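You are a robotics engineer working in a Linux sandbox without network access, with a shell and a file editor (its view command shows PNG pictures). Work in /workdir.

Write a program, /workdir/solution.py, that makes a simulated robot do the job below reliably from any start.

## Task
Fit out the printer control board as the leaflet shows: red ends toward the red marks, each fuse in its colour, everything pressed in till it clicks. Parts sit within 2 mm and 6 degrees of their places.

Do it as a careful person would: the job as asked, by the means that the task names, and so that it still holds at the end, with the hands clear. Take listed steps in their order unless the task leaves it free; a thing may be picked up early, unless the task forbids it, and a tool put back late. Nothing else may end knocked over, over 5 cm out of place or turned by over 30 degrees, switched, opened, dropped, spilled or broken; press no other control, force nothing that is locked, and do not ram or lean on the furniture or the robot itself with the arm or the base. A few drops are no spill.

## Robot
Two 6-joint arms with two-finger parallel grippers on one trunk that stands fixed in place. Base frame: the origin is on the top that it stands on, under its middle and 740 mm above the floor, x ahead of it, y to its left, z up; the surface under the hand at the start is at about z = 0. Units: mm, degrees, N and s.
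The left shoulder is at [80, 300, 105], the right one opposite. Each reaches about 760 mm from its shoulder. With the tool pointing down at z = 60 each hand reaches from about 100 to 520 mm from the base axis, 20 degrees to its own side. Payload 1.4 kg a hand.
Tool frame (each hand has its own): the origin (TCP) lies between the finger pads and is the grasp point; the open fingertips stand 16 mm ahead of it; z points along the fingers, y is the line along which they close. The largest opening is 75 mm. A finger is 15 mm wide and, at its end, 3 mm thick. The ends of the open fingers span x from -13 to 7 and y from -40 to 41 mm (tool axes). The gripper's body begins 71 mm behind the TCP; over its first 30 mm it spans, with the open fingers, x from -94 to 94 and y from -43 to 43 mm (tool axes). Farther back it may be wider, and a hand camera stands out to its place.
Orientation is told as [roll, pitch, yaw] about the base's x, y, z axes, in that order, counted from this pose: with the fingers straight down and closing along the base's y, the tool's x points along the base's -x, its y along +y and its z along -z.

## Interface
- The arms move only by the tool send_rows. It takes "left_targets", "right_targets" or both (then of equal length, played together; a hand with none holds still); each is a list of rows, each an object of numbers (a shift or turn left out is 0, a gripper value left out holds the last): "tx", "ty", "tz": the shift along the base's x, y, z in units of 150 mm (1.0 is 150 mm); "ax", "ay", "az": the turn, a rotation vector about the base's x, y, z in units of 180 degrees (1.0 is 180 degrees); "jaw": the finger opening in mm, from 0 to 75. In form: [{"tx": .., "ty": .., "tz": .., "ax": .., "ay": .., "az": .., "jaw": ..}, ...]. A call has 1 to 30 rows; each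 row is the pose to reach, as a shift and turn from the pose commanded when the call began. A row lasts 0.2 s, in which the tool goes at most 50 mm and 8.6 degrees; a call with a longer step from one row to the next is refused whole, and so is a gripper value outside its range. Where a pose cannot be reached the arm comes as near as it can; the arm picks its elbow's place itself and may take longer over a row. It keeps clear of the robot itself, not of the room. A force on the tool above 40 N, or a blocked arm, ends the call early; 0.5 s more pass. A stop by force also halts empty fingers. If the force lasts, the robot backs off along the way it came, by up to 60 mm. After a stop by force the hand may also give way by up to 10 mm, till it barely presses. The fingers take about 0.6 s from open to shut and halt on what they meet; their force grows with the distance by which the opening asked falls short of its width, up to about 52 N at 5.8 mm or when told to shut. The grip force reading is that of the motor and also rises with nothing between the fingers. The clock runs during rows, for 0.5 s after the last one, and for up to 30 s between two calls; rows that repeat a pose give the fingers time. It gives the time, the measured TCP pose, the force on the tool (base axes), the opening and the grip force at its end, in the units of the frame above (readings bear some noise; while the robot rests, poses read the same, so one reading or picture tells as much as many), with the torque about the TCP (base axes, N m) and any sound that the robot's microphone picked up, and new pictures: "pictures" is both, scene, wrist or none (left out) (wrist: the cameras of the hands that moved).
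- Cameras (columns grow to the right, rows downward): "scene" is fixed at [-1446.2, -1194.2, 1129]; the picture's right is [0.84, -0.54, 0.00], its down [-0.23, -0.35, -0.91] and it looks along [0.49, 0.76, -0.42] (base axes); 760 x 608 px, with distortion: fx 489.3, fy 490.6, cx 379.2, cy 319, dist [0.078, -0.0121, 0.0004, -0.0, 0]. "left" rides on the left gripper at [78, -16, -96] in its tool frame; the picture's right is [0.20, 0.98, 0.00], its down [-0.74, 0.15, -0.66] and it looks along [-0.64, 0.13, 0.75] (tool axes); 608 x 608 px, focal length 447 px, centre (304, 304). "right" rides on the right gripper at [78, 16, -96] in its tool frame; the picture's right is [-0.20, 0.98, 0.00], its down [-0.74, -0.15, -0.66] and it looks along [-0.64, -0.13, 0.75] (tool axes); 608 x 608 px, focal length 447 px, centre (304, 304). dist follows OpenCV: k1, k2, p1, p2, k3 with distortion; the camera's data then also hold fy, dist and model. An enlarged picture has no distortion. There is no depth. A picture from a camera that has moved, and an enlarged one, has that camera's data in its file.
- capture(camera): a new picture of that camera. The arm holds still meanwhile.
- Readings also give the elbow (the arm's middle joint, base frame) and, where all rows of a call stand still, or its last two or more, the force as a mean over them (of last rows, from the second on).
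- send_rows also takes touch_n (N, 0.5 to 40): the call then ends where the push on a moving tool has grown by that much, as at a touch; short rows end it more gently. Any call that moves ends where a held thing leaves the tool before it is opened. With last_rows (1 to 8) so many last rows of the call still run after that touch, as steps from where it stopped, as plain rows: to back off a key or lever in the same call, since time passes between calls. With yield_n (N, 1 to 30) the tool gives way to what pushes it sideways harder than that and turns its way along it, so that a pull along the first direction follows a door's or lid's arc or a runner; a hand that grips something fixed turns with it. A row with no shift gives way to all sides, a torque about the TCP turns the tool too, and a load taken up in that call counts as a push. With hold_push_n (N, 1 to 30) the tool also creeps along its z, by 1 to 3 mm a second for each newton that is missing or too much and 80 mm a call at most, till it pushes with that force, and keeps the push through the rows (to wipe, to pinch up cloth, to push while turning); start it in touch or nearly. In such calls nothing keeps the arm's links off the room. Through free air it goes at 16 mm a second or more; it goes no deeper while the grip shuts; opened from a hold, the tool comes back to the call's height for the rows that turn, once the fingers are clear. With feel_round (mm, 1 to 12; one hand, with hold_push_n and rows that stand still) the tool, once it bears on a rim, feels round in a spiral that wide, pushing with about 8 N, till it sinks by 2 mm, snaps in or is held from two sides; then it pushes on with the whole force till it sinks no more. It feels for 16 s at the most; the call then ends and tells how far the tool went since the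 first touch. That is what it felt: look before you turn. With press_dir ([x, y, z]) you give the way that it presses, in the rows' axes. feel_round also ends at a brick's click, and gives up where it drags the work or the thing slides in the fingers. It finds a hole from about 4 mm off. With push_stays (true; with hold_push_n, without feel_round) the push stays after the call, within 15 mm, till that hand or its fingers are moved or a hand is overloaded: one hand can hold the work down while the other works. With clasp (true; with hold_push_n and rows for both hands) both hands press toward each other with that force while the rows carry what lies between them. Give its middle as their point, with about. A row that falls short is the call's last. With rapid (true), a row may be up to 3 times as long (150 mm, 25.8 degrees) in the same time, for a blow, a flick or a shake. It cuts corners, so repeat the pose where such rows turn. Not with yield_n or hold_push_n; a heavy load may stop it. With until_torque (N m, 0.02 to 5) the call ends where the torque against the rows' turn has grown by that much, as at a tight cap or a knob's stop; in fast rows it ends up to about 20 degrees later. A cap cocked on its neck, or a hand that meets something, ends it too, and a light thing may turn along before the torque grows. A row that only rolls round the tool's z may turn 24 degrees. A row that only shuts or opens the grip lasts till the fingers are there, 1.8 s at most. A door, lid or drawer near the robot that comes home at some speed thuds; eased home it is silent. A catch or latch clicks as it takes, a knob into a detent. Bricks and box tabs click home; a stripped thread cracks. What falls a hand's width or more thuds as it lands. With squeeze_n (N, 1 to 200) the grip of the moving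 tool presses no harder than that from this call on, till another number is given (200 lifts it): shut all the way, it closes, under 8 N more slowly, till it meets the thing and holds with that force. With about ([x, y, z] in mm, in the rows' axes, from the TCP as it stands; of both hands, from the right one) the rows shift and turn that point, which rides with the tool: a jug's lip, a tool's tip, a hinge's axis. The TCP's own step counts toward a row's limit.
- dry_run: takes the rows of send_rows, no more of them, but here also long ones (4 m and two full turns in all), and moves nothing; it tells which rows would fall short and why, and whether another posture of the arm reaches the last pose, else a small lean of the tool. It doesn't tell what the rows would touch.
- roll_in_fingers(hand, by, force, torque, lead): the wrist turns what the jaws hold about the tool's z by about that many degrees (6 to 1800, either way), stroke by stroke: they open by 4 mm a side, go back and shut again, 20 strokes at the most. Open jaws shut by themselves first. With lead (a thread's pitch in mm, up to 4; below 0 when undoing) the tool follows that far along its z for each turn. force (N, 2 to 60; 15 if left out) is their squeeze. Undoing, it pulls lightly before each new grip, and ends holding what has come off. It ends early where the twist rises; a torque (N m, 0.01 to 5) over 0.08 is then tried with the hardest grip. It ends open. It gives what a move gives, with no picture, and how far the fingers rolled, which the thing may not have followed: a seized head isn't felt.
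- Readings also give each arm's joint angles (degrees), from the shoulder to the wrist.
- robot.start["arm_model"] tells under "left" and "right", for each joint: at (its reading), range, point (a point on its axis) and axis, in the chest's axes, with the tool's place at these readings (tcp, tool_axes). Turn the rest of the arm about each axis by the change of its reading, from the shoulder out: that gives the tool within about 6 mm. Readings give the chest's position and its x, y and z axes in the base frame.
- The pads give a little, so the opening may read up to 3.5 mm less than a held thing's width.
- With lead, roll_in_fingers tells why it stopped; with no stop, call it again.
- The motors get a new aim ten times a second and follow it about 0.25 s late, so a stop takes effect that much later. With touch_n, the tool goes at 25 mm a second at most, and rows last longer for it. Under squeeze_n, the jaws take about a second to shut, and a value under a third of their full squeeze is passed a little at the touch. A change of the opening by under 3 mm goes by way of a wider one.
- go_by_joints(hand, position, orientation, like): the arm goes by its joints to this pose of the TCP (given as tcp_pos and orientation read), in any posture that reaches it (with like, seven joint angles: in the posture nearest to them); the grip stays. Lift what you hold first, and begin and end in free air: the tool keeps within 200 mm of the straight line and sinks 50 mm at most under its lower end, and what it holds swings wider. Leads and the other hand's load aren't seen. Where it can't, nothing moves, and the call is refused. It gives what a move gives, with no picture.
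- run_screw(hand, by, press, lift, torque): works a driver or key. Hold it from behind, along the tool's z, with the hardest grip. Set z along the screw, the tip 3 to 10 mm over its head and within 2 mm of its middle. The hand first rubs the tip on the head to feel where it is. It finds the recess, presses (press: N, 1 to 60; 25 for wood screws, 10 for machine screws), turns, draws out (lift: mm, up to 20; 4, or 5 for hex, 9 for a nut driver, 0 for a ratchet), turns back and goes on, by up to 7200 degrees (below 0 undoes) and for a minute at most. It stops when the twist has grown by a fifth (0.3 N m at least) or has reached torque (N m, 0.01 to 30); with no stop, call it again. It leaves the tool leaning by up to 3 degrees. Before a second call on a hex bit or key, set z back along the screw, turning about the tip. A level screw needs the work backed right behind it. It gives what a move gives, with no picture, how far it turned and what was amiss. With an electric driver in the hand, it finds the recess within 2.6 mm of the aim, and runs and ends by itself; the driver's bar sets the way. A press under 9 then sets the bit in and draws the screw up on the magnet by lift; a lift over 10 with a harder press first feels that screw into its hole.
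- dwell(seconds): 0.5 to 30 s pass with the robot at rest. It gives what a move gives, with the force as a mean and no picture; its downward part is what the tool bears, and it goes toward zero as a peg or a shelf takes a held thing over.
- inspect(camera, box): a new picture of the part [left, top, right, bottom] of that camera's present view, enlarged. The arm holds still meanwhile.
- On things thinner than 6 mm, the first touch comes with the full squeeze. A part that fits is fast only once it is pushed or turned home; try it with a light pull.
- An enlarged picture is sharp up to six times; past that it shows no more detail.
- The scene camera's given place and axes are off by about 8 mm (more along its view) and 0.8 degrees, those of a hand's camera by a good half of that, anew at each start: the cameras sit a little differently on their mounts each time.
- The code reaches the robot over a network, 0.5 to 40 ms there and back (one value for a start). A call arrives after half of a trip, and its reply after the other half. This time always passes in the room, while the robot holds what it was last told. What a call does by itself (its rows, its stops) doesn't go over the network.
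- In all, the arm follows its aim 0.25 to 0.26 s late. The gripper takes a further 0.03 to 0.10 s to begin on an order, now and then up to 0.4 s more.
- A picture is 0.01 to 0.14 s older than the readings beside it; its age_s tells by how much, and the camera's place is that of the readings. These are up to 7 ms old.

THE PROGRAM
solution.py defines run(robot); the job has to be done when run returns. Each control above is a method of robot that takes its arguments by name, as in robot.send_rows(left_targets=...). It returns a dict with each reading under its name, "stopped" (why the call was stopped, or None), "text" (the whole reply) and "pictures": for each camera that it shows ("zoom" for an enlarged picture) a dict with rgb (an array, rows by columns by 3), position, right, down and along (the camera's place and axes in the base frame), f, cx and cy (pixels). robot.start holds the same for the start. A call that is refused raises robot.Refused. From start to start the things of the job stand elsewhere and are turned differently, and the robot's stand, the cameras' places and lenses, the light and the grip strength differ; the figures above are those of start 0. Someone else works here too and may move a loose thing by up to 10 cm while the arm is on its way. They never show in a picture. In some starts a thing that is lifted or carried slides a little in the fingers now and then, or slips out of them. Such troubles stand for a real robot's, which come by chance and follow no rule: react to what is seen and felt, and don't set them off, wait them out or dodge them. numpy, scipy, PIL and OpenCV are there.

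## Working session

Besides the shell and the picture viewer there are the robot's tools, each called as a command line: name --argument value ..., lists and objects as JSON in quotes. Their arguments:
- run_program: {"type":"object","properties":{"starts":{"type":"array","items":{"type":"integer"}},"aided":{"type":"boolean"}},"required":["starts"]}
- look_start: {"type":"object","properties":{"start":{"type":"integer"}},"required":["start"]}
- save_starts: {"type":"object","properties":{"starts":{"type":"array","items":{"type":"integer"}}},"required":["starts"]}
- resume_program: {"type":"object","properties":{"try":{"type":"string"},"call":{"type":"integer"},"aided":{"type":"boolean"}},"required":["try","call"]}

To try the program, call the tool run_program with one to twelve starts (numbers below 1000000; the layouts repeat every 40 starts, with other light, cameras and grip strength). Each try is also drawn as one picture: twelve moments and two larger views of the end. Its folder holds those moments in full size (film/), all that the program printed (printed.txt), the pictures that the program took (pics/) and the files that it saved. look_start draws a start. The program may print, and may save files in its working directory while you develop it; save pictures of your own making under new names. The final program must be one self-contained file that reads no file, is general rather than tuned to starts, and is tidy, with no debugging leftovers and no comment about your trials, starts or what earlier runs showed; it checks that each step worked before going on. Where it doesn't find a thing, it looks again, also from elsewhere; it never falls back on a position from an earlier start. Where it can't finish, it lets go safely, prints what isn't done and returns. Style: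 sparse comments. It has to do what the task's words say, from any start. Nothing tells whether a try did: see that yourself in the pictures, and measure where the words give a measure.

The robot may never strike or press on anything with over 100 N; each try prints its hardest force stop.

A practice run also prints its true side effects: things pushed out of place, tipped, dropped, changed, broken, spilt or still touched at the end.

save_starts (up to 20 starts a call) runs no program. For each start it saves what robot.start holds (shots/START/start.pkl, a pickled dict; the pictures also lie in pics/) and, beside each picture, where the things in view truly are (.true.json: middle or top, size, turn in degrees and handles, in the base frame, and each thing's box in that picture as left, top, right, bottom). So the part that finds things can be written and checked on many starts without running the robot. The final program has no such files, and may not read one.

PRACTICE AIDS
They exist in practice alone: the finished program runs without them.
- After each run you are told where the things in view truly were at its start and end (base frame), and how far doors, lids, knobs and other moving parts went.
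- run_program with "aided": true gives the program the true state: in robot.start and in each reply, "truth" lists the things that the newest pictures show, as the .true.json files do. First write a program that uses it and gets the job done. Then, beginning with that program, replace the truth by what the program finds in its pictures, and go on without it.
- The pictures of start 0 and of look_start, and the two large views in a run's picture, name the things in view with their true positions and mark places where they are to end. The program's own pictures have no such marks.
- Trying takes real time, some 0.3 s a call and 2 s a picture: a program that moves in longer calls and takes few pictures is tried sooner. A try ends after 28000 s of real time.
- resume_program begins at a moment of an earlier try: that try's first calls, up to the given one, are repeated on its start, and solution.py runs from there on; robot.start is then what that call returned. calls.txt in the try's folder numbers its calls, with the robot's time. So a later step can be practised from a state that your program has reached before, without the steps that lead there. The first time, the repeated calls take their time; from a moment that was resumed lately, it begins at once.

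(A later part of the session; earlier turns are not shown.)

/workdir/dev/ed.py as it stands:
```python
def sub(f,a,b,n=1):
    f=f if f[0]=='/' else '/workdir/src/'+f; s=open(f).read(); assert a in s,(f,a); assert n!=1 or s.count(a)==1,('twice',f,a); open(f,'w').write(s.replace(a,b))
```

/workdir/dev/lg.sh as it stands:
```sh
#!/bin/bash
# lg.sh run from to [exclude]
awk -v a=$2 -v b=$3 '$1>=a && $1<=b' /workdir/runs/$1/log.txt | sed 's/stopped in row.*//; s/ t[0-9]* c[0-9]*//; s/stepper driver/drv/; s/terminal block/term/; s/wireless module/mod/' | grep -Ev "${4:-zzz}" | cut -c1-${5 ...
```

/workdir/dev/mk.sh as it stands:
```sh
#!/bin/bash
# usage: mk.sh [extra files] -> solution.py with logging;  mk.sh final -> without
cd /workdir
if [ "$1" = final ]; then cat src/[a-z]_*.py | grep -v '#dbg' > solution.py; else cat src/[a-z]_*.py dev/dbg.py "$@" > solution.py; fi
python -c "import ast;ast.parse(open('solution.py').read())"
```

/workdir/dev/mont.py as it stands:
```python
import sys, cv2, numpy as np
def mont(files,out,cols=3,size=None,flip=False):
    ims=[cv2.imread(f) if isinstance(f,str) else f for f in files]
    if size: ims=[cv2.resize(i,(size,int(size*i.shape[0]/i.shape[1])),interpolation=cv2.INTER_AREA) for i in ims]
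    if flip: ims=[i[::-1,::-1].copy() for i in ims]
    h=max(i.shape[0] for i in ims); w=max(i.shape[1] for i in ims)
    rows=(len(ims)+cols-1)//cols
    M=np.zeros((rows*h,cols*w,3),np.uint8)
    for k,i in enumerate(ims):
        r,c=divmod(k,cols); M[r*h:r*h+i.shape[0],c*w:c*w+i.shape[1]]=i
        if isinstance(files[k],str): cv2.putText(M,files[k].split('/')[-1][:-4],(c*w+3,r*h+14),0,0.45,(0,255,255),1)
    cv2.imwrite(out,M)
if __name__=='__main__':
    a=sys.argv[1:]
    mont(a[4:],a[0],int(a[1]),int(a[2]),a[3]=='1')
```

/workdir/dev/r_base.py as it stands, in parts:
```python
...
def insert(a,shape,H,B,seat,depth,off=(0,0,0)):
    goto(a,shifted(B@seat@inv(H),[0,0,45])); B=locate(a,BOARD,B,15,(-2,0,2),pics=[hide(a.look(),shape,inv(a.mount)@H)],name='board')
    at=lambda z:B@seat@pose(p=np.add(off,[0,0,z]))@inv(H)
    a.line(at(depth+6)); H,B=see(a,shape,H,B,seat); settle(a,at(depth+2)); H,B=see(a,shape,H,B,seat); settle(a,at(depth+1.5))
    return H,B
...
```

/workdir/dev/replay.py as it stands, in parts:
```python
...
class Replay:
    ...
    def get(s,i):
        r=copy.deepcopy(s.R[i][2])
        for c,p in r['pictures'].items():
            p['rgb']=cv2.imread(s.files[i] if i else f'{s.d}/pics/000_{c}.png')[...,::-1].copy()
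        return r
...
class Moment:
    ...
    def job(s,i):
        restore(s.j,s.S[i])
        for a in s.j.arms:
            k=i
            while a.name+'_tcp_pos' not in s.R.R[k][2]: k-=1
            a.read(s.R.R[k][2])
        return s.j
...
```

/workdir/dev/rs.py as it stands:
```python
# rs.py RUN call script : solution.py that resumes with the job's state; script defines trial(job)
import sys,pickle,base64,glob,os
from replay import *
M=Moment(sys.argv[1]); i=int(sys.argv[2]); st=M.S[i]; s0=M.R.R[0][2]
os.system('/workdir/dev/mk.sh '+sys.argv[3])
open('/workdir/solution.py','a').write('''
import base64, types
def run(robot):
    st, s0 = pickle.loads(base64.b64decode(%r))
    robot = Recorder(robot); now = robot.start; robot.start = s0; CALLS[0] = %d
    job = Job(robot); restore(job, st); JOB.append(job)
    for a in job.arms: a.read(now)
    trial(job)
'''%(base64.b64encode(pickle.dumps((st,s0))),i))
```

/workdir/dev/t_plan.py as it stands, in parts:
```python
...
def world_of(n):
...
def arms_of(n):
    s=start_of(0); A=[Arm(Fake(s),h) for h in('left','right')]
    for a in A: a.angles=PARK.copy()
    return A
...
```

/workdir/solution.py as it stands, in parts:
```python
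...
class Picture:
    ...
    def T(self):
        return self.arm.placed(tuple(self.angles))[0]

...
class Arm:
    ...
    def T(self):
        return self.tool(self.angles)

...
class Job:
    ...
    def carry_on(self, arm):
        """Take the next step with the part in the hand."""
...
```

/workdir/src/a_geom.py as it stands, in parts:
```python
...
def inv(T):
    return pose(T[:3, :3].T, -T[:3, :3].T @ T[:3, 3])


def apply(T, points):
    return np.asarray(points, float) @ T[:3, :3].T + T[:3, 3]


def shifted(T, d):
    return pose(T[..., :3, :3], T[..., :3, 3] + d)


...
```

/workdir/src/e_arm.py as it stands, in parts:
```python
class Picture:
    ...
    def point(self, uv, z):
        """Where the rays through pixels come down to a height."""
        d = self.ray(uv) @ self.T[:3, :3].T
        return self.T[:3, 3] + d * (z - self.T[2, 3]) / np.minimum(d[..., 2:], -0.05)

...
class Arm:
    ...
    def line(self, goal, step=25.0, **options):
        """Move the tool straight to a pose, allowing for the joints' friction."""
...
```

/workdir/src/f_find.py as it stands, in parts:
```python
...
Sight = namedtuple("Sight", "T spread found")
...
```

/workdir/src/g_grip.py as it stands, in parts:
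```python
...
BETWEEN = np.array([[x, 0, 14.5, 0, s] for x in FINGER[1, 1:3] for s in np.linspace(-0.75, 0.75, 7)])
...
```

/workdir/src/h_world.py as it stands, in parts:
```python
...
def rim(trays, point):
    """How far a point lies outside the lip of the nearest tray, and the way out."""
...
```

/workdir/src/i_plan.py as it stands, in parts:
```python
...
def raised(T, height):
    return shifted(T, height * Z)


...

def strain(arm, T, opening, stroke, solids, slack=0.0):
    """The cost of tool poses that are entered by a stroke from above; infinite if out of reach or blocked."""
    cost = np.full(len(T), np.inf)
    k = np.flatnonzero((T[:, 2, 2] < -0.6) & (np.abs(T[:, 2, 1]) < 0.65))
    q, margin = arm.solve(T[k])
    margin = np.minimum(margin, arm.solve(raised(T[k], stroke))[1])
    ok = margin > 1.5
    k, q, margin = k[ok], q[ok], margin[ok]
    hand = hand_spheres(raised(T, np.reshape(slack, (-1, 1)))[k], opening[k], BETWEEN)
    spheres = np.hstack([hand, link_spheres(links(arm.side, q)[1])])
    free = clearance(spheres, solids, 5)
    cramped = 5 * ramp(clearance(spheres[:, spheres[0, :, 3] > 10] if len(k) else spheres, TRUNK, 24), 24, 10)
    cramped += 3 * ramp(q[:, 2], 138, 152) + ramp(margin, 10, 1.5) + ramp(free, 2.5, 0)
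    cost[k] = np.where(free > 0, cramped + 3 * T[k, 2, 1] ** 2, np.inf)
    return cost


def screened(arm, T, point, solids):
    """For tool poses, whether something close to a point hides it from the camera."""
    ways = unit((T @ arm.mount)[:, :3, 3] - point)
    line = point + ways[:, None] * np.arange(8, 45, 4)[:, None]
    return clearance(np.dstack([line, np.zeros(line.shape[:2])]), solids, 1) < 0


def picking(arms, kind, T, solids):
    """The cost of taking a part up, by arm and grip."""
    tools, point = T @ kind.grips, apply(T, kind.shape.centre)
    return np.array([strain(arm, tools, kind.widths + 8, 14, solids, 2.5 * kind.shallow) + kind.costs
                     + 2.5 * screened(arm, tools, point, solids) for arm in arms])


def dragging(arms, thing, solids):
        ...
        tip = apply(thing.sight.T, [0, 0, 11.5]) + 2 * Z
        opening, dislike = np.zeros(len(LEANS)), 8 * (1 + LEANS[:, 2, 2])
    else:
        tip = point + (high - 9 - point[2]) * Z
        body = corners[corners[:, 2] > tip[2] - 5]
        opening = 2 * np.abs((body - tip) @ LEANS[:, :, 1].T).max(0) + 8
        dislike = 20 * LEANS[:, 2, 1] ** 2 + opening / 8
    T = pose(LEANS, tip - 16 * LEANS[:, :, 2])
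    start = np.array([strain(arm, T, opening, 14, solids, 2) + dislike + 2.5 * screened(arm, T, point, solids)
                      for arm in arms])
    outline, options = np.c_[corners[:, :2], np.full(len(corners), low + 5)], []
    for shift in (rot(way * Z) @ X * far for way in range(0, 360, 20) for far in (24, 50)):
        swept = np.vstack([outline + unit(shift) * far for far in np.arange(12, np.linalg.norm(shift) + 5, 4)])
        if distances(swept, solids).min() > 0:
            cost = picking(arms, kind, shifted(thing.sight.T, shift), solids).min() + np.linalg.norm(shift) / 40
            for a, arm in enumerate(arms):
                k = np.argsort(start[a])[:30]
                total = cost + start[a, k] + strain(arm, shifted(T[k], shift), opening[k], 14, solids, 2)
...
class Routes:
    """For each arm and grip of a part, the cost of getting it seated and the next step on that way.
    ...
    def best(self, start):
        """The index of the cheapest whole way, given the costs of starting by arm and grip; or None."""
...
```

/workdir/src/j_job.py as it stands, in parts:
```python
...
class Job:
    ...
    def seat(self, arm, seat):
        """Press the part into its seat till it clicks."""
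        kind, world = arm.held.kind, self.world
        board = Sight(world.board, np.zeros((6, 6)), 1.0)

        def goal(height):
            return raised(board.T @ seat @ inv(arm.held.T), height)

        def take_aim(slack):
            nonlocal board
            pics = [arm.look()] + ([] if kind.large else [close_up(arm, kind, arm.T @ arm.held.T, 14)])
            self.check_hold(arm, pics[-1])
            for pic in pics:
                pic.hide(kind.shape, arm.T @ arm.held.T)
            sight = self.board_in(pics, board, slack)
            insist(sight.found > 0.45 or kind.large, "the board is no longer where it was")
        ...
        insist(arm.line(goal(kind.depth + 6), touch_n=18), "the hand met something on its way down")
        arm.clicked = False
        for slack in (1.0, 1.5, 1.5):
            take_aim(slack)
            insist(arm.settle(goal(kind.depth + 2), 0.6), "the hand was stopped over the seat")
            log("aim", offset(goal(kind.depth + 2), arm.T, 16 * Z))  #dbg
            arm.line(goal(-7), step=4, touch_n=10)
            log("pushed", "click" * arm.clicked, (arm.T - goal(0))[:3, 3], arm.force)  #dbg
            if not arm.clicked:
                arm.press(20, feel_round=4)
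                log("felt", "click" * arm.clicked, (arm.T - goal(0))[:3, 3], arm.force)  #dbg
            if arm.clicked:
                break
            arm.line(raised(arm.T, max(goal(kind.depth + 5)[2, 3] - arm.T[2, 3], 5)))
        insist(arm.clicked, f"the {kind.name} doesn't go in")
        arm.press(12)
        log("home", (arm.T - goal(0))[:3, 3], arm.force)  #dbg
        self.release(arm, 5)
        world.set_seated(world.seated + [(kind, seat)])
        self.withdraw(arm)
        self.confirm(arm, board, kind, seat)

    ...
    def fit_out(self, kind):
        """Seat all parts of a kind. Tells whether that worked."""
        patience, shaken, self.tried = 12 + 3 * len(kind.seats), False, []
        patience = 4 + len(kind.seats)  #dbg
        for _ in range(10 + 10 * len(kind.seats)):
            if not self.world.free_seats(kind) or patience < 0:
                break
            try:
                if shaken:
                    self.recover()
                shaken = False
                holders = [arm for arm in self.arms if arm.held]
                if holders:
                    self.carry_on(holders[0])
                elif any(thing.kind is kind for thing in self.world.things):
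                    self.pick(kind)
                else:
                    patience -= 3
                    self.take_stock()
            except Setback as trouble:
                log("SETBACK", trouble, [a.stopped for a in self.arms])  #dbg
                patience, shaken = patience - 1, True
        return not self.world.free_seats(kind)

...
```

```bash
cd /workdir/dev && OMP_NUM_THREADS=1 python3 t_plan.py 0 && (OMP_NUM_THREADS=1 timeout 500 python3 t_plan.py $(seq 2 2 39) > /tmp/a.txt &  OMP_NUM_THREADS=1 timeout 500 python3 t_plan.py $(seq 1 2 39) > /tmp/b.txt; wait); cat /tmp/a.txt /tmp/b.txt | sed 's/np.float64//g; s/array//g; s/ste://g; s/sea/s/g' | sort -n | cut -c1-260
```

```text
0 5s ste:Lsea0 ste:Lsea0 ste:Lsea0 ste:Lsea0 ste:Lsea6 blu:Rpas7 red:Lpas8 ter:Lsea0 ter:Rsea0 wir:Lsea1 DRAG None fan:NONE(pick 8 seat 0) at [ 418. -288.]
1 5s Ls1 Ls0 Ls0 Ls4 Ls0 blu:Lpas8 red:Rpas7 ter:Rput4 ter:Ls0 wir:Ls1 DRAG ('right', ([-0. , -0.2, -1. ]), (0.0), 56, ([-18.,  15.,   0.])) fan:NONE(pick 12 st 0) at [ 418. -247.]
2 5s Ls0 Lput5 Ls0 Ls0 Ls0 blu:Rpas7 red:Rput18 ter:Rs2 ter:Rs1 wir:Ls2 DRAG ('right', ([ 0.,  0., -1.]), (0.0), 70, ([18., 15.,  0.])) fan:NONE(pick 11 st 0) at [ 265. -442.]
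3 3s Ls0 Ls0 Ls0 Ls0 Rs0 blu:Rpas10 red:Rput18 ter:Rs0 ter:Rs0 wir:Rs2 DRAG ('right', ([-0. , -0.5, -0.9]), (-0.23), 62, ([-24.,   0.,   0.])) fan:NONE(pick 13 st 0) at [ 389. -478.]
4 6s Ls0 Ls0 Ls0 Ls0 DRAG ('left', ([ 0.5, -0.5, -0.7]), (0.0), 25, ([-4., 24.,  0.])) NONE(pick 0 st 570) at [614. 422.] blu:Lpas7 red:Rpas11 ter:Ls0 ter:Rs1 wir:Ls1 DRAG ('left', ([-0. , -0.7, -0.7]), (0.0), 56, ([24.,  0.,  0.])) fan:NONE(pick 15 st 0) at [
5 3s Ls0 Ls0 Ls0 Ls0 Ls0 blu:Lpas7 red:Lpas8 ter:Rs0 ter:Rs0 wir:Rs1 DRAG ('right', ([-0. , -0.7, -0.7]), (-0.17), 58, ([12., 21.,  0.])) fan:NONE(pick 10 st 0) at [ 378. -361.]
6 5s Lput5 Ls0 Ls0 Ls1 Ls0 DRAG ('right', ([ 0.,  0., -1.]), (0.0), 0, ([ 4., 24.,  0.])) blu:NONE(pick 0 st 514) at [ 359. -266.] red:Rpas8 ter:Ls0 ter:Rs0 wir:Rs2 DRAG ('left', ([-0. , -0.7, -0.7]), (0.0), 63, ([24.,  0.,  0.])) fan:NONE(pick 15 st 0) at [44
7 5s Ls1 Ls1 Lput4 Rs0 Rs0 blu:Rput14 red:Rpas9 ter:Rs0 ter:Rs0 wir:Rs1 DRAG ('right', ([ 0.,  0., -1.]), (0.0), 59, ([ 4., 24.,  0.])) fan:NONE(pick 11 st 0) at [ 235. -438.]
8 3s Ls0 Ls0 Ls0 Ls1 Rs0 blu:Rpas7 red:Rpas7 ter:Rs0 ter:Ls1 wir:Rs1 DRAG ('right', ([ 0.,  0., -1.]), (0.0), 56, ([24.,  0.,  0.])) fan:NONE(pick 15 st 0) at [ 344. -373.]
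9 6s Rs1 Lput13 Ls0 Ls0 Ls1 blu:Lpas7 red:Rpas8 ter:Rs1 ter:Rs4 wir:Rs1 DRAG ('right', ([ 0.2, -0.2, -1. ]), (0.06), 55, ([-23.,  -8.,   0.])) fan:NONE(pick 5 st 0) at [ 434. -430.]
10 4s Ls0 Ls1 Ls1 Ls0 Ls1 blu:Lput14 red:Lput13 ter:Ls0 ter:Ls0 wir:Rs1 DRAG ('left', ([-0. , -0.7, -0.7]), (0.17), 63, ([-4., 24.,  0.])) fan:NONE(pick 11 st 0) at [ 432. -165.]
11 3s Ls2 Ls1 Ls1 Ls0 Ls1 blu:Lpas12 red:Rpas10 ter:Rs0 ter:Rs0 wir:Rs1 DRAG ('right', ([ 0.7, -0. , -0.7]), (0.33), 52, ([12., 21.,  0.])) fan:NONE(pick 5 st 0) at [ 447. -298.]
12 3s Ls0 Ls1 Ls0 Ls0 Ls0 blu:Rput22 red:Rpas7 ter:Rs0 ter:Rs1 wir:Rs0 DRAG ('right', ([ 0.5, -0. , -0.9]), (0.23), 58, ([-12.,  21.,   0.])) fan:NONE(pick 6 st 0) at [ 380. -383.]
13 4s Ls0 Ls0 Ls0 Ls0 Ls0 blu:Rpas10 DRAG ('right', ([-0. , -0.2, -1. ]), (0.0), 0, ([-23.,   8.,   0.])) red:NONE(pick 0 st 512) at [ 226. -235.] ter:Rs0 ter:Rs0 wir:Rs0 DRAG ('right', ([-0. , -0.2, -1. ]), (0.0), 56, ([24.,  0.,  0.])) fan:NONE(pick 14 st 0)
14 11s Lput5 Ls2 Lput16 Ls1 Lput13 DRAG ('left', ([ 0.,  0., -1.]), (0.0), 0, ([ 4., 24.,  0.])) blu:NONE(pick 0 st 512) at [ 207. -130.] red:Rpas7 ter:Rs0 ter:Rs0 wir:Rs1 DRAG ('right', ([ 0.3, -0.3, -0.9]), (-0.23), 58, ([ 4., 24.,  0.])) fan:NONE(pick 5 st 
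15 5s Ls1 Ls1 Ls0 Ls2 Ls0 blu:Rpas10 red:Lput13 ter:Rpas8 ter:Rs1 wir:Rs1 DRAG ('right', ([ 0.3,  0.3, -0.9]), (-0.23), 62, ([ 4., 24.,  0.])) fan:NONE(pick 10 st 0) at [448.  25.]
16 3s Ls0 Ls3 Ls0 Ls2 Ls0 blu:Rpas14 red:Rput13 ter:Rs1 ter:Rs2 wir:Rs0 DRAG ('right', ([-0. , -0.7, -0.7]), (-0.17), 65, ([-23.,   8.,   0.])) fan:NONE(pick 10 st 0) at [ 363. -273.]
17 6s Rs0 Ls1 Rs0 Rs1 Lput5 blu:Rpas8 red:Rpas11 ter:Rs0 ter:Rs0 wir:Rs1 DRAG None fan:NONE(pick 9 st 0) at [ 459. -562.]
18 3s Ls1 Ls0 Rs1 Ls1 Ls0 blu:Lpas7 red:Rpas7 ter:Rs0 ter:Rs0 wir:Rs0 DRAG ('right', ([ 0.2, -0.2, -1. ]), (-0.06), 54, ([-12.,  21.,   0.])) fan:NONE(pick 5 st 0) at [ 482. -315.]
19 4s Ls0 Ls0 Ls0 Ls0 Ls1 blu:Rpas7 red:Rpas7 ter:Ls0 ter:Ls0 wir:Rs1 DRAG ('right', ([ 0.3, -0.3, -0.9]), (-0.0), 73, ([12., 21.,  0.])) fan:NONE(pick 6 st 0) at [ 412. -346.]
20 4s Ls0 Rs0 Ls0 Ls0 Ls0 blu:Lpas12 red:Rpas7 ter:Rs1 ter:Ls0 wir:Ls0 DRAG None fan:NONE(pick 11 st 0) at [ 296. -417.]
21 6s Ls0 Ls2 Ls0 Lput12 Ls0 blu:Rpas8 red:Lpas8 ter:Rs1 ter:Rs1 wir:Rs1 DRAG ('left', ([-0. , -0.7, -0.7]), (0.0), 66, ([12., 21.,  0.])) fan:NONE(pick 17 st 0) at [ 311. -234.]
22 5s Ls0 Ls0 Ls0 Ls1 Lput4 blu:Rpas7 red:Ls0 ter:Ls1 ter:Rs1 wir:Rs1 DRAG ('right', ([ 0. ,  0.7, -0.7]), (0.0), 52, ([24.,  0.,  0.])) fan:NONE(pick 14 st 0) at [ 398. -135.]
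23 6s Ls0 Ls1 Rs0 Ls1 Ls2 blu:Rput19 red:Rpas7 ter:Rpas9 ter:Ls0 wir:Rs0 DRAG ('right', ([ 0.,  0., -1.]), (0.0), 77, ([-4., 24.,  0.])) fan:NONE(pick 6 st 0) at [ 271. -263.]
24 4s Ls0 Ls0 Rs0 Ls1 Ls0 blu:Rput17 red:Rpas7 ter:Ls0 ter:Rs1 wir:Rs1 DRAG ('right', ([ 0.,  0., -1.]), (0.0), 59, ([23.,  8.,  0.])) fan:NONE(pick 15 st 0) at [375. -95.]
25 4s Ls0 Ls0 Ls1 Ls1 Ls0 blu:Lpas11 red:Lpas7 ter:Rs0 ter:Rs1 wir:Rs1 DRAG ('right', ([ 0.5, -0. , -0.9]), (-0.12), 72, ([24.,  0.,  0.])) fan:NONE(pick 6 st 0) at [ 381. -313.]
26 6s Ls1 Ls0 Ls2 Ls2 Ls2 blu:Rpas10 DRAG ('right', ([ 0.,  0., -1.]), (0.0), 0, ([ 4., 24.,  0.])) red:NONE(pick 0 st 524) at [338. -78.] ter:Rs0 ter:Rpas7 wir:Rs0 DRAG ('left', ([ 0.5, -0. , -0.9]), (-0.12), 61, ([24.,  0.,  0.])) fan:NONE(pick 21 st 0) at [
27 4s Ls0 Ls0 Ls0 Ls0 Ls3 blu:Rpas7 red:Rpas9 ter:Rs0 ter:Rs1 wir:Rput5 DRAG ('right', ([ 0. ,  0.5, -0.9]), (-0.0), 56, ([24.,  0.,  0.])) fan:NONE(pick 17 st 0) at [ 350. -233.]
28 3s Ls0 Ls0 Ls0 Ls2 Ls0 blu:Rpas7 red:Rput18 ter:Rs1 ter:Rs1 wir:Rs3 DRAG None fan:NONE(pick 14 st 0) at [ 313. -102.]
29 3s Ls0 Rs0 Ls0 Ls3 Ls0 blu:Rpas10 red:Rpas7 ter:Ls0 ter:Ls0 wir:Rs2 DRAG ('right', ([ 0.3, -0.3, -0.9]), (-0.0), 59, ([23.,  8.,  0.])) fan:NONE(pick 6 st 0) at [ 420. -309.]
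30 3s Ls0 Ls0 Ls0 Ls0 Ls0 blu:Lpas10 red:Rpas11 ter:Ls0 ter:Rs0 wir:Rs0 DRAG ('right', ([ 0.5,  0.5, -0.7]), (0.17), 58, ([12., 21.,  0.])) fan:NONE(pick 5 st 0) at [ 460. -226.]
31 6s Ls0 Ls0 Ls0 Ls1 Lput13 blu:Lput20 red:Lpas7 ter:Ls0 ter:Rs0 wir:Rs1 DRAG ('right', ([ 0.5, -0. , -0.9]), (-0.0), 66, ([-18.,  15.,   0.])) fan:NONE(pick 4 st 0) at [ 471. -197.]
32 3s Ls0 Ls0 Ls0 Ls0 Ls0 blu:Rpas7 red:Lpas10 ter:Ls0 ter:Ls1 wir:Rs4 DRAG None fan:NONE(pick 16 st 0) at [429. -99.]
33 7s Ls0 Ls0 Ls0 Rs0 Ls0 blu:Rpas12 red:Rput16 ter:Rs0 ter:Ls5 wir:Ls0 DRAG ('right', ([ 0.,  0., -1.]), (0.0), 70, ([-4., 24.,  0.])) fan:NONE(pick 5 st 0) at [ 450. -313.]
34 7s DRAG ('left', ([ 0.3, -0.3, -0.9]), (-0.33), 32, ([-25.,  43.,   0.])) NONE(pick 0 st 596) at [576. 357.] Ls0 Ls0 Ls0 Ls0 blu:Lpas10 red:Rpas10 ter:Ls0 ter:Ls0 wir:Lput7 DRAG ('right', ([ 0.,  0., -1.]), (0.0), 59, ([12., 21.,  0.])) fan:NONE(pick 6 st 0
35 5s Ls1 Ls0 Ls0 Ls1 Ls0 blu:Rpas7 red:Rpas7 ter:Ls0 ter:Rs1 wir:Rput4 DRAG ('right', ([-0.2,  0.2, -1. ]), (-0.06), 72, ([-18.,  15.,   0.])) fan:NONE(pick 9 st 0) at [ 247. -333.]
36 7s Ls0 Ls0 Ls2 Lpas12 Ls0 blu:Rpas13 DRAG ('right', ([ 0.,  0., -1.]), (0.0), 0, ([ 4., 24.,  0.])) red:NONE(pick 0 st 500) at [ 244. -370.] ter:Rs1 ter:Ls0 wir:Rs1 DRAG ('right', ([ 0.,  0., -1.]), (0.0), 66, ([-12.,  21.,   0.])) fan:NONE(pick 5 st 0) at 
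37 2s Ls0 Ls4 Ls0 Ls0 Ls1 blu:Rpas10 red:Rs4 ter:Ls0 ter:Rs0 wir:Ls1 DRAG ('right', ([ 0.3, -0.3, -0.9]), (-0.0), 66, ([18., 15.,  0.])) fan:NONE(pick 7 st 0) at [ 453. -301.]
38 6s Ls0 Ls1 Ls0 Lpas13 Ls0 blu:Rpas7 red:Rpas8 ter:Rs0 ter:Rs0 wir:Ls0 DRAG ('right', ([ 0.7, -0. , -0.7]), (-0.0), 66, ([-4., 24.,  0.])) fan:NONE(pick 5 st 0) at [ 468. -304.]
39 6s Ls0 Ls1 Lput5 Ls0 Ls1 blu:Rpas12 red:Rpas10 ter:Rs1 ter:Ls0 wir:Ls1 DRAG ('right', ([ 0. ,  0.7, -0.7]), (0.0), 66, ([24.,  0.,  0.])) fan:NONE(pick 13 st 0) at [342. -87.]
```

```bash
cd /workdir && cat > /tmp/e2.py <<'E'
import sys; sys.path.insert(0,'/workdir/dev')
from ed import sub
sub('i_plan.py','''def strain(arm, T, opening, stroke, solids, slack=0.0):
    """The cost of tool poses that are entered by a stroke from above; infinite if out of reach or blocked."""''','''def strain(arm, T, opening, stroke, solids, slack=0.0, pinch=False):
    """The cost of tool poses that are entered by a stroke from above; infinite if out of reach or blocked.

    The tips may stop short by a slack. For a pinch, nothing may lie between the fingers either."""''')
sub('i_plan.py','opening[k], BETWEEN)','opening[k], BETWEEN[:None if pinch else 0])')
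sub('i_plan.py','''strain(arm, tools, kind.widths + 8, 14, solids, 2.5 * kind.shallow) + kind.costs
                     + 2.5''','''strain(arm, tools, kind.widths + 8, 14, solids, 2.5 * kind.shallow, not kind.large)
                     + kind.costs + 2.5''')
sub('i_plan.py','''strain(arm, T, opening, 14, solids, 2) + dislike + 2.5 * screened(arm, T, point, solids)
                      for arm in arms])''','''strain(arm, T, opening, 14, solids, 2, True) + dislike + 2.5 * screened(arm, T, point, solids)
                      for arm in arms])''')
E
python3 /tmp/e2.py; cd dev; cat > t_route.py <<'E'
from t_plan import *
def desc(k,G,w): 
    return 'w%.1f tip%s way%s'%(w,apply(G,16*Z).round(),G[:3,2].round(1))
for n in map(int,sys.argv[2:]):
    w=world_of(n); A=arms_of(n)
    for k in kinds:
        for th in [t for t in w.things if t.kind is k]:
            if k.name[:3] not in sys.argv[1]: continue
            solids=w.solids(th); R=Routes(w,A,k,solids); st=picking(A,k,th.sight.T,solids); b=R.best(st)
            if b is None: print(n,k.name,'NONE'); continue
            if (st+R.value)[b]<11: continue
            print(n,k.name,th.point.round(),'rim %.0f'%rim(w.trays,th.point)[0],'pick %.1f'%st[b],'LR'[b[0]],desc(k,k.grips[b[1]],k.widths[b[1]]))
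            for _ in range(4):
                step,t=R.steps[b]; v=R.value[b]
                if step=='seat': print('    seat %.1f'%v); break
                if step=='pass': b=(1-b[0],t); print('    pass %.1f'%v,desc(k,k.grips[t],k.widths[t]))
                else:
                    st=picking(A,k,t,solids); b=np.unravel_index((st+R.value).argmin(),st.shape); print('    put %.1f'%v,t[:3,3].round(),'up',t[2,:3].round(1),'LR'[b[0]],desc(k,k.grips[b[1]],k.widths[b[1]]))
E
OMP_NUM_THREADS=1 python3 t_route.py ste 9 14 21 31 36 38; OMP_NUM_THREADS=1 python3 t_route.py blu,red 2 10 12 23 
```

```text
9 stepper driver [245. 295.   8.] rim 7 pick 1.2 L w18.4 tip[-0.  1. 21.] way[1.  0.  0.2]
    put 11.7 [205.  90.   8.] up [-1.  0.  0.] R w18.4 tip[-2.  1. 14.] way[ 0.7  0.  -0.7]
    put 4.0 [300. 180.   6.] up [0. 0. 1.] L w10.3 tip[ 0. -1. 12.] way[ 0.  0. -1.]
    seat 0.0
14 stepper driver [418. 197.   8.] rim 14 pick 4.1 L w22.0 tip[ 1. -2. 11.] way[ 1.  -0.2  0. ]
    put 13.1 [280. 209.  14.] up [-1.  0.  0.] L w18.4 tip[-2.  1. 14.] way[ 0.7  0.  -0.7]
    put 5.0 [280. 300.   6.] up [0. 0. 1.] L w10.3 tip[ 0. -1. 12.] way[ 0.  0. -1.]
    seat 0.0
14 stepper driver [285. 453.   8.] rim 6 pick 0.8 L w18.4 tip[ 1.  1. 17.] way[1. 0. 0.]
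    put 12.8 [291. -80.   8.] up [-1.  0.  0.] R w18.4 tip[-2.  1. 14.] way[ 0.7  0.  -0.7]
    put 4.0 [ 320. -200.    6.] up [0. 0. 1.] R w10.3 tip[ 0. -1. 12.] way[ 0.  0. -1.]
    seat 0.0
21 stepper driver [202. 421.   8.] rim 8 pick 1.2 L w18.4 tip[-0.  1. 21.] way[1.  0.  0.2]
    put 12.8 [249. 226.   8.] up [-1.  0.  0.] R w18.4 tip[-2.  1. 14.] way[ 0.7  0.  -0.7]
    put 5.1 [ 440. -140.    0.] up [0. 0. 1.] R w10.3 tip[ 0. -3. 13.] way[ 0.  -0.2 -1. ]
    seat 0.1
31 stepper driver [387. 520.   8.] rim 6 pick 0.8 L w18.4 tip[ 1.  1. 17.] way[1. 0. 0.]
    put 12.7 [315. -30.   8.] up [-1.  0.  0.] L w18.4 tip[-2.  1. 14.] way[ 0.7  0.  -0.7]
    put 5.0 [400. -20.   0.] up [0. 0. 1.] R w10.3 tip[ 0. -1. 12.] way[ 0.  0. -1.]
    seat 0.0
36 stepper driver [396. 508.   8.] rim 8 pick 2.0 L w20.6 tip[-1.  0. 16.] way[0.9 0.  0.4]
    pass 9.7 w10.3 tip[ 0.  3. 17.] way[ 0.   0.4 -0.9]
    seat 1.0
38 stepper driver [272. 202.   8.] rim 8 pick 0.8 L w18.4 tip[ 1.  1. 17.] way[1. 0. 0.]
    put 12.6 [414.  89.   8.] up [-1.  0.  0.] R w18.4 tip[-2.  1. 14.] way[ 0.7  0.  -0.7]
    put 4.9 [ 360. -140.    6.] up [0. 0. 1.] R w10.3 tip[ 0. -1. 12.] way[ 0.  0. -1.]
    seat 0.0
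2 red fuse [ 375. -134.    7.] rim -14 pick 4.5 R w19.0 tip[-1. -0. 10.] way[-1.  0.  0.]
    put 13.3 [185.  28.   2.] up [1. 0. 0.] R w19.1 tip[-0.  0.  5.] way[-1.   0.  -0.2]
    pass 7.1 w5.0 tip[ 0. -0. 12.] way[ 0.  0. -1.]
    seat 0.0
10 blue fuse [453.  44.   2.] rim 42 pick 0.2 L w19.1 tip[-0.  0.  9.] way[-1.   0.   0.2]
    put 13.3 [208.   5.   2.] up [1. 0. 0.] R w19.1 tip[-0.  0.  5.] way[-1.   0.  -0.2]
    pass 7.1 w5.0 tip[ 0. -0. 12.] way[ 0.  0. -1.]
    seat 0.0
10 red fuse [441. 231.   2.] rim 74 pick 1.6 L w19.1 tip[1. 0. 3.] way[-0.9  0.  -0.4]
    pass 10.9 w19.1 tip[ 4.  0. 14.] way[ 0.6  0.  -0.8]
    seat 1.6
12 blue fuse [ 426. -280.    2.] rim 18 pick 9.0 R w19.0 tip[ 2. -4. 10.] way[-0.8 -0.6  0. ]
    put 13.3 [345.  68.   2.] up [1. 0. 0.] L w19.1 tip[-0.  0.  5.] way[-1.   0.  -0.2]
    pass 7.1 w5.0 tip[ 0. -0. 12.] way[ 0.  0. -1.]
    seat 0.0
23 blue fuse [ 419. -129.    7.] rim -14 pick 6.1 R w19.0 tip[ 2. -4. 10.] way[-0.8 -0.6  0. ]
    put 13.3 [ 345. -152.    8.] up [1. 0. 0.] R w19.1 tip[-0.  0.  5.] way[-1.   0.  -0.2]
    pass 7.1 w5.0 tip[ 0. -0. 12.] way[ 0.  0. -1.]
    seat 0.0
```

```bash
cd /workdir && dev/lg.sh 031_start6 345 366 | cut -c1-100; cat > /tmp/trial.py <<'E'
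def trial(job):
    arm = [a for a in job.arms if a.held][0]
    kind = arm.held.kind
    def tell(tag):
        r = arm.robot.capture(camera=arm.name)
        print(tag, arm.T[2, 3].round(1), [(t['name'], t['centre'], t['foot_top_z'], t['tilt']) for t in r.get('truth', []) if 'fuse' in t['name'] and t['centre'][2] > 40])
    press = arm.press
    def spy(*a, **k):
        tell('before press')
        press(*a, **k)
        tell('after press')
    arm.press = spy
    job.carry_on(arm)
    tell('end')
    seat = job.world.seated[-1][1]
E
cd dev && python3 rs.py 031_start6 359 /tmp/trial.py; tail -30 ../solution.py | cut -c1-100 | grep -v b64 | tail -12
```

```text
347 grasp blue fuse 4.50 5.00 [-0.7 0.7 0.1 -0.1 0.2 0.2]
351 hold blue fuse 4.50 [ 3.6 0.4 -0.6 0.1 0.2 0.5] 0.87
351 STEP seat left 0.70 [-46. -27. 41.6]
353 hold blue fuse 4.50 [ 0.6 -0.2 -0.9 -0. 0.9 -0.3] 0.82
354 board [ 0.2 -1.2 -0.5 -0.3 -0.3 -0.1] 0.86
357 hold blue fuse 4.50 [ 0.4 -0.1 -0.6 0.1 0.2 -0. ] 0.61
357 board [ 0.5 0.4 0.2 -0. 0.1 -0.1] 0.78
359 aim [-0.3 -0.3 0.3 0.2 0.1 0.2]
360 pushed 10 0  3.37 [-0.9 1.5] [-2.3 1.3 0. ]
361 harder 18  3.10 [-3.3 2.5 1. ]
362 harder 30  1.49 [-1.1 -0.6 13.4]
365 hold blue fuse 4.50 [ 0.1 -0.1 -0.2 -0.1 -0.2 -0.1] 0.58
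365 board [ 0.1 -0.3 -0.2 0. -0.1 0. ] 0.76
        tell('after press')
    arm.press = spy
    job.carry_on(arm)
    tell('end')
    seat = job.world.seated[-1][1]

import base64, types
def run(robot):
    robot = Recorder(robot); now = robot.start; robot.start = s0; CALLS[0] = 359
    job = Job(robot); restore(job, st); JOB.append(job)
    for a in job.arms: a.read(now)
    trial(job)
```

resume_program --try "031_start6" --call 359 --aided true

```text
start 6: the program ran to its end; ended at 549 s after 32 calls; force stops 0; side effects: none; picture: runs/034_start6/film.png
truly, at the start (base frame, mm): control board middle [239.0, 141.0, 25.0], turned -174.0 degrees; stepper driver middle [554.0, 564.0, 11.0], turned 36.0 degrees; blue fuse middle [359.0, -266.0, 8.0], turned -150.0 degrees; terminal block middle [261.0, -11.0, 18.0], turned 0.0 degrees; terminal block middle [111.0, -123.0, 12.0], turned -121.0 degrees; wireless module middle [378.0, -346.0, 7.0], turned -140.0 degrees; fan bridge middle [447.0, 144.0, 22.0], turned 87.0 degrees; driver tray middle [348.0, 455.0, 7.0], turned -90.0 degrees; fuse tray middle [348.0, -135.0, 7.0], turned -90.0 degrees; control board leaflet middle [629.0, 179.0, 133.0], turned -92.0 degrees; label feeder middle [319.0, -560.0, 38.0], turned -90.0 degrees; shipping label middle [286.0, -560.0, 75.0], turned -90.0 degrees; cable clip packet middle [148.0, -525.0, 13.0], turned -86.0 degrees; printed house middle [148.0, -620.0, 20.0], turned -96.0 degrees; printed pulley middle [48.0, -530.0, 13.0], turned -90.0 degrees
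truly, at the end (base frame, mm): control board middle [239.0, 141.0, 25.0], turned -174.0 degrees; stepper driver middle [242.0, 119.0, 53.0], turned -174.0 degrees; stepper driver middle [307.0, 126.0, 53.0], turned -174.0 degrees; stepper driver middle [274.0, 122.0, 53.0], turned -174.0 degrees; stepper driver middle [176.0, 112.0, 53.0], turned -174.0 degrees; stepper driver middle [209.0, 115.0, 53.0], turned -174.0 degrees; blue fuse middle [282.0, 173.0, 51.0], turned -174.0 degrees; terminal block middle [261.0, -11.0, 18.0], turned 0.0 degrees; terminal block middle [111.0, -123.0, 12.0], turned -121.0 degrees; wireless module middle [378.0, -346.0, 7.0], turned -140.0 degrees; fan bridge middle [447.0, 144.0, 22.0], turned 87.0 degrees; shipping label middle [286.0, -560.0, 75.0], turned -90.0 degrees; cable clip packet middle [148.0, -525.0, 13.0], turned -86.0 degrees; label feeder middle [319.0, -560.0, 38.0], turned -90.0 degrees; printed pulley middle [48.0, -530.0, 13.0], turned -90.0 degrees; printed house middle [148.0, -620.0, 20.0], turned -96.0 degrees
before press 77.0 [('blue fuse', [280.0, 175.0, 57.0], [48.0, 67.0], 1)]
after press 75.9 [('blue fuse', [280.0, 176.0, 57.0], [47.0, 67.0], 3)]
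before press 74.0 [('blue fuse', [282.0, 173.0, 54.0], [45.0, 64.0], 2)]
after press 70.2 [('blue fuse', [282.0, 173.0, 51.0], [41.0, 60.0], 2)]
before press 70.2 [('blue fuse', [282.0, 173.0, 51.0], [41.0, 60.0], 2)]
after press 69.5 [('blue fuse', [282.0, 173.0, 51.0], [41.0, 60.0], 2)]
end 108.8 [('blue fuse', [282.0, 173.0, 51.0], [41.0, 60.0], 1)]
```

```bash
cd /workdir && dev/lg.sh 034_start6 359 400 | cut -c1-110; cd dev; python3 - <<'E'
from replay import *
R=Replay('/workdir/runs/034_start6').R
for i,(n,k,r) in enumerate(R):
    if 'hold_push_n' in k: print(i,r['clock']-R[i-1][2].get('clock',0),r['stopped'],[l for l in r['text'].split('\n') if not re.match(r'(left|right)_|clock|chest|head',l)])
E
```

```text
360 hold blue fuse 4.40 [ 0.2 -0.1 -0.2 -0. -0.5 -0.1] 0.68
360 STEP seat left 0.70 [-46. -27. 41.6]
362 hold blue fuse 4.40 [ 0.1 -0. -0.1 -0. -0.2 -0.1] 0.82
363 board [ 0.1 -0.2 0.1 -0.3 -0.4 0.2] 0.86
366 hold blue fuse 4.40 [ 0.1 -0. -0.2 0.1 0. 0.1] 0.72
366 board [ 0.7 1.6 -0.2 0.1 -0. -0.3] 0.80
369 aim [ 0.1 0. -1. -0.4 0. 0.2]
370 pushed  [-1. 2.1 2.6] [-1.1 -0.6 3.1]
373 felt  [-1.4 1.4 1.5] [ 2.1 -2.8 9.8]
376 hold blue fuse 4.40 [-0.1 -0.1 0.1 -0.2 -0.6 -0.1] 0.82
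376 board [-0.4 -0.8 0.4 -0. -0.1 0.1] 0.77
379 aim [-0.2 -0.3 0.3 0. -0. -0.1]
380 pushed  [ 0.7 -0.4 -0.7] [-3.1 1.8 -1.9]
382 ! (heard: snap) 
383 felt click [ 1. -0.7 -4.5] [-0.7 -1.6 3.5]
386 home [ 0.8 -0.4 -5.2] [ 0.3 -2.7 12.9]
390 board [ 0.1 0. -0.3 0. 0.3 0.1] 0.83
390 confirm [-0.1 0.8 -0.5 -0.4 -0.1 -0.1] 0.83
13 536.5 None ["left joints allow a turn about the tool's z of: [70.0, -180.0]", 'the left tool went since the first touch: [0.1, -0.4, -0.3]']
23 544.1 stopped in row 5 (left hand): it sank and bears again, or is held from two sides; the commanded pose is now the measured one ["left joints allow a turn about the tool's z of: [60.0, -180.0]", 'the left tool went since the first touch: [0.0, -0.1, -3.5]', 'heard: snap', 'stopped in row 5 (left hand): it sank and bears again, or is held from two sides; the commanded pose is now the measured one']
26 545.6 None ["left joints allow a turn about the tool's z of: [60.0, -180.0]"]
```

```bash
cd /workdir && sed -n 368,388p runs/034_start6/calls.txt | cut -c1-160; grep -n -B1 -A1 feel runs/032_start6/calls.txt | cut -c1-200; cd dev;  python3 - <<'E'
from replay import *
for r in ('032','034'):
  R=Replay(f'/workdir/runs/{r}_start6').R
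  for i,(n,k,r) in enumerate(R):
    if 'feel_round' in k: print(r['clock'],r['text'][-900:].replace('\n',' | '))
E
```

```text
368 517.2 s send_rows
369 517.9 s send_rows
370 519.4 s send_rows
371 519.4 s capture
372 536.5 s send_rows
373 536.5 s capture
374 537.2 s send_rows
375 537.3 s capture
376 537.3 s inspect
377 538.3 s send_rows
378 539.0 s send_rows
379 539.7 s send_rows
380 541.3 s send_rows
381 541.3 s capture
382 544.1 s send_rows
383 544.1 s capture
384 544.1 s capture
385 545.6 s send_rows
386 545.7 s capture
387 546.6 s send_rows
388 547.4 s send_rows
526.4 2.9] | left_mean force: [0.14, -0.15, 9.89] | left_moment: [-0.09, -0.05, 0.0] | left_grip_width: 4.4 | left_grip_force: 54.9 | left_joint angles: [39.0, 7.9, 0.0, 109.9, 66.7, 93.5, -47.1] | left_elbow: [104.9, 264.1, 365.6] | right_tcp_pos: [216.1, -409.4, 228.8] | right_orientation: [0.6, -24.8, -34.8] | right_ft_force: [-0.3, 0.0, -0.7] | right_mean force: [0.01, 0.02, 0.09] | right_moment: [0.03, -0.01, -0.01] | right_grip_width: 24.7 | right_grip_force: 0.0 | right_joint angles: [-35.7, -25.0, 0.0, 100.0, 80.1, 89.0, -0.9] | right_elbow: [-14.7, -246.9, 343.1] | left joints allow a turn about the tool's z of: [70.0, -180.0] | the left tool went since the first touch: [0.9, -4.0, -5.4] | chest position: [0.0, 0.1, 105.0] | chest axes: [[1.0, 0.0, 0.0], [0.0, 1.0, 0.0], [0.0, 0.0, 1.0]] | heard: snap | stopped in row 5 (left hand): it sank and bears again, or is held from two sides; the commanded pose is now the measured one
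536.5 clock: 536.5 | left_tcp_pos: [281.4, 178.2, 75.0] | left_orientation: [-0.8, 3.1, -86.0] | left_ft_force: [2.1, -2.8, 9.8] | left_mean force: [0.64, -0.29, 9.56] | left_moment: [0.1, -0.07, -0.03] | left_grip_width: 4.4 | left_grip_force: 54.6 | left_joint angles: [37.5, 5.3, 0.0, 111.2, 66.3, 91.8, -48.4] | left_elbow: [97.3, 273.2, 367.2] | right_tcp_pos: [216.0, -409.3, 228.8] | right_orientation: [0.6, -24.8, -34.8] | right_ft_force: [-0.2, 0.5, 0.0] | right_mean force: [0.08, 0.01, 0.1] | right_moment: [0.04, 0.0, 0.02] | right_grip_width: 24.7 | right_grip_force: 0.0 | right_joint angles: [-35.7, -25.0, 0.0, 100.1, 80.2, 89.0, -0.8] | right_elbow: [-15.6, -249.2, 343.5] | left joints allow a turn about the tool's z of: [70.0, -180.0] | the left tool went since the first touch: [0.1, -0.4, -0.3] | chest position: [0.0, 0.1, 105.0] | chest axes: [[1.0, 0.0, 0.0001], [0.0, 1.0, 0.0001], [-0.0001, -0.0001, 1.0]]
544.1  -1.6, 3.5] | left_mean force: [0.54, -2.94, 11.43] | left_moment: [0.07, 0.0, 0.01] | left_grip_width: 4.4 | left_grip_force: 55.3 | left_joint angles: [35.8, 5.2, 0.0, 112.1, 64.4, 89.2, -49.9] | left_elbow: [95.7, 275.8, 368.8] | right_tcp_pos: [216.0, -409.3, 228.8] | right_orientation: [0.6, -24.8, -34.8] | right_ft_force: [0.7, -0.1, 0.1] | right_mean force: [0.2, 0.05, 0.13] | right_moment: [-0.02, 0.0, 0.0] | right_grip_width: 24.7 | right_grip_force: 0.1 | right_joint angles: [-35.7, -25.0, 0.0, 100.1, 80.2, 89.0, -0.8] | right_elbow: [-15.4, -245.1, 344.9] | left joints allow a turn about the tool's z of: [60.0, -180.0] | the left tool went since the first touch: [0.0, -0.1, -3.5] | chest position: [0.0, 0.1, 105.0] | chest axes: [[1.0, 0.0, 0.0], [0.0, 1.0, 0.0], [0.0, 0.0, 1.0]] | heard: snap | stopped in row 5 (left hand): it sank and bears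 again, or is held from two sides; the commanded pose is now the measured one
```

```bash
cd /workdir && python3 dev/mont.py /tmp/m.png 3 600 1 runs/031_start6/o0351_hold.jpg runs/034_start6/o0362_hold.jpg runs/034_start6/o0376_hold.jpg; dev/lg.sh 031_start6 338 351 | cut -c1-100
```

```text
338 hold blue fuse 17.90 [ 2.1 0.2 -2.3 0.1 -1.1 0.3] 0.65
339 follow blue fuse [-3. -2. -1. -0.2 0.6 1.6] 0.79 0.47
341 follow blue fuse [-0.8 0.6 -1.4 -0.1 0.1 0.1] 0.71 0.47
347 grasp blue fuse 4.50 5.00 [-0.7 0.7 0.1 -0.1 0.2 0.2]
351 hold blue fuse 4.50 [ 3.6 0.4 -0.6 0.1 0.2 0.5] 0.87
351 STEP seat left 0.70 [-46. -27. 41.6]
```

View /tmp/m.png

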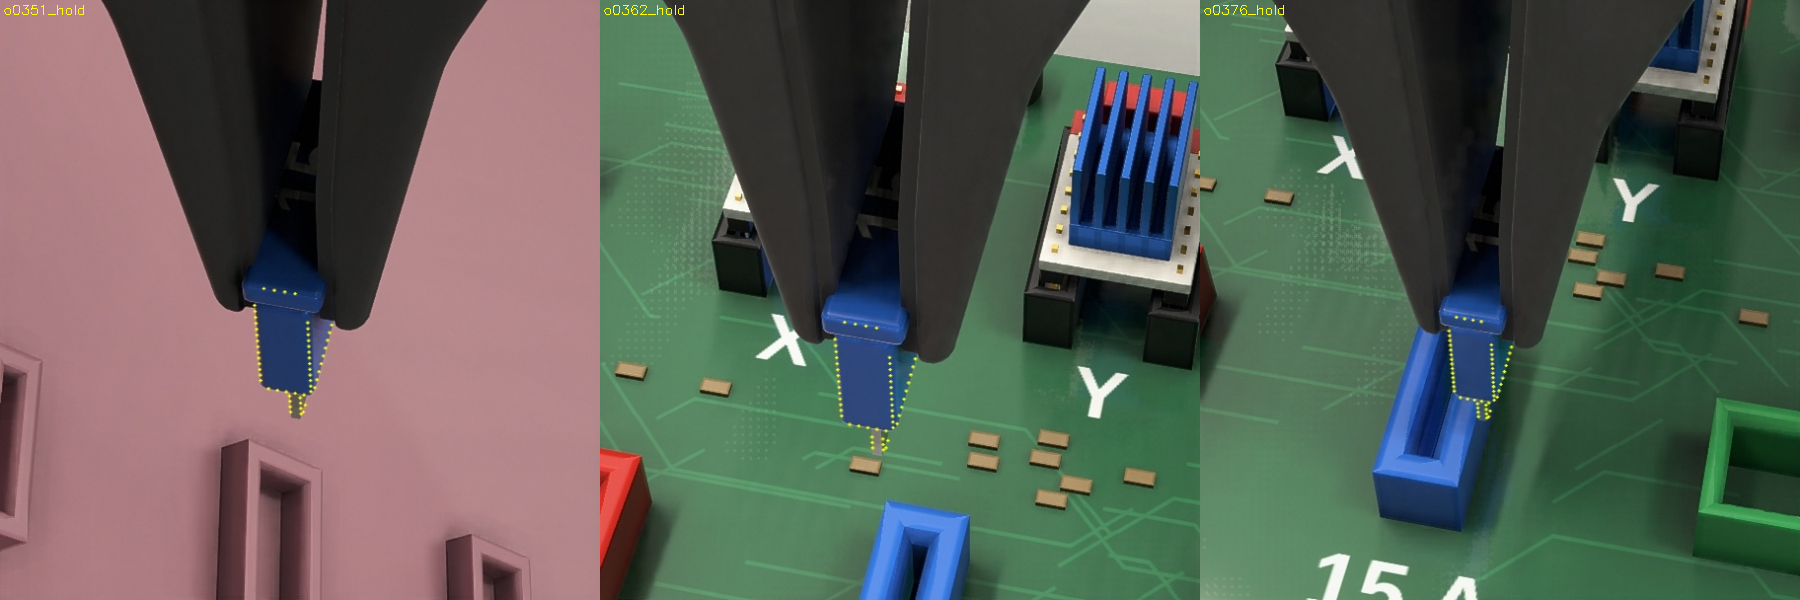

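```bash
cd /workdir && cat > /tmp/e3.py <<'E'
import sys; sys.path.insert(0,'/workdir/dev')
from ed import sub
sub('j_job.py','''        board = Sight(world.board, np.zeros((6, 6)), 1.0)

        def goal(height):
            return raised(board.T @ seat @ inv(arm.held.T), height)
''','''        board, shift = Sight(world.board, np.zeros((6, 6)), 1.0), np.zeros(3)

        def goal(height):
            return shifted(board.T @ seat @ inv(arm.held.T), shift + height * Z)
''')
sub('j_job.py','''            if not arm.clicked:
                arm.press(20, feel_round=4)
''','''            deeper = goal(kind.depth)[2, 3] - arm.T[2, 3]
            if not arm.clicked:
                arm.press(20, feel_round=5)
''')
sub('j_job.py','''            arm.line(raised(arm.T, max(goal(kind.depth + 5)[2, 3] - arm.T[2, 3], 5)))
''','''            # It stands on the rim, so the height tells how far its distance from the camera was misjudged.
            ray = arm.T[:3, :3] @ (arm.held.T - arm.mount)[:3, 3]
            shift = np.clip(deeper, -4, 4) * ray / max(-ray[2], 80) * (not shift.any())
            arm.line(raised(arm.T, max(goal(kind.depth + 5)[2, 3] - arm.T[2, 3], 5)))
''')
sub('j_job.py','patience = 4 + len(kind.seats)  #dbg','patience = 6 + len(kind.seats)  #dbg')
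E
python3 /tmp/e3.py; dev/mk.sh; python3 -c "import solution"
```

```text
(no output)
```

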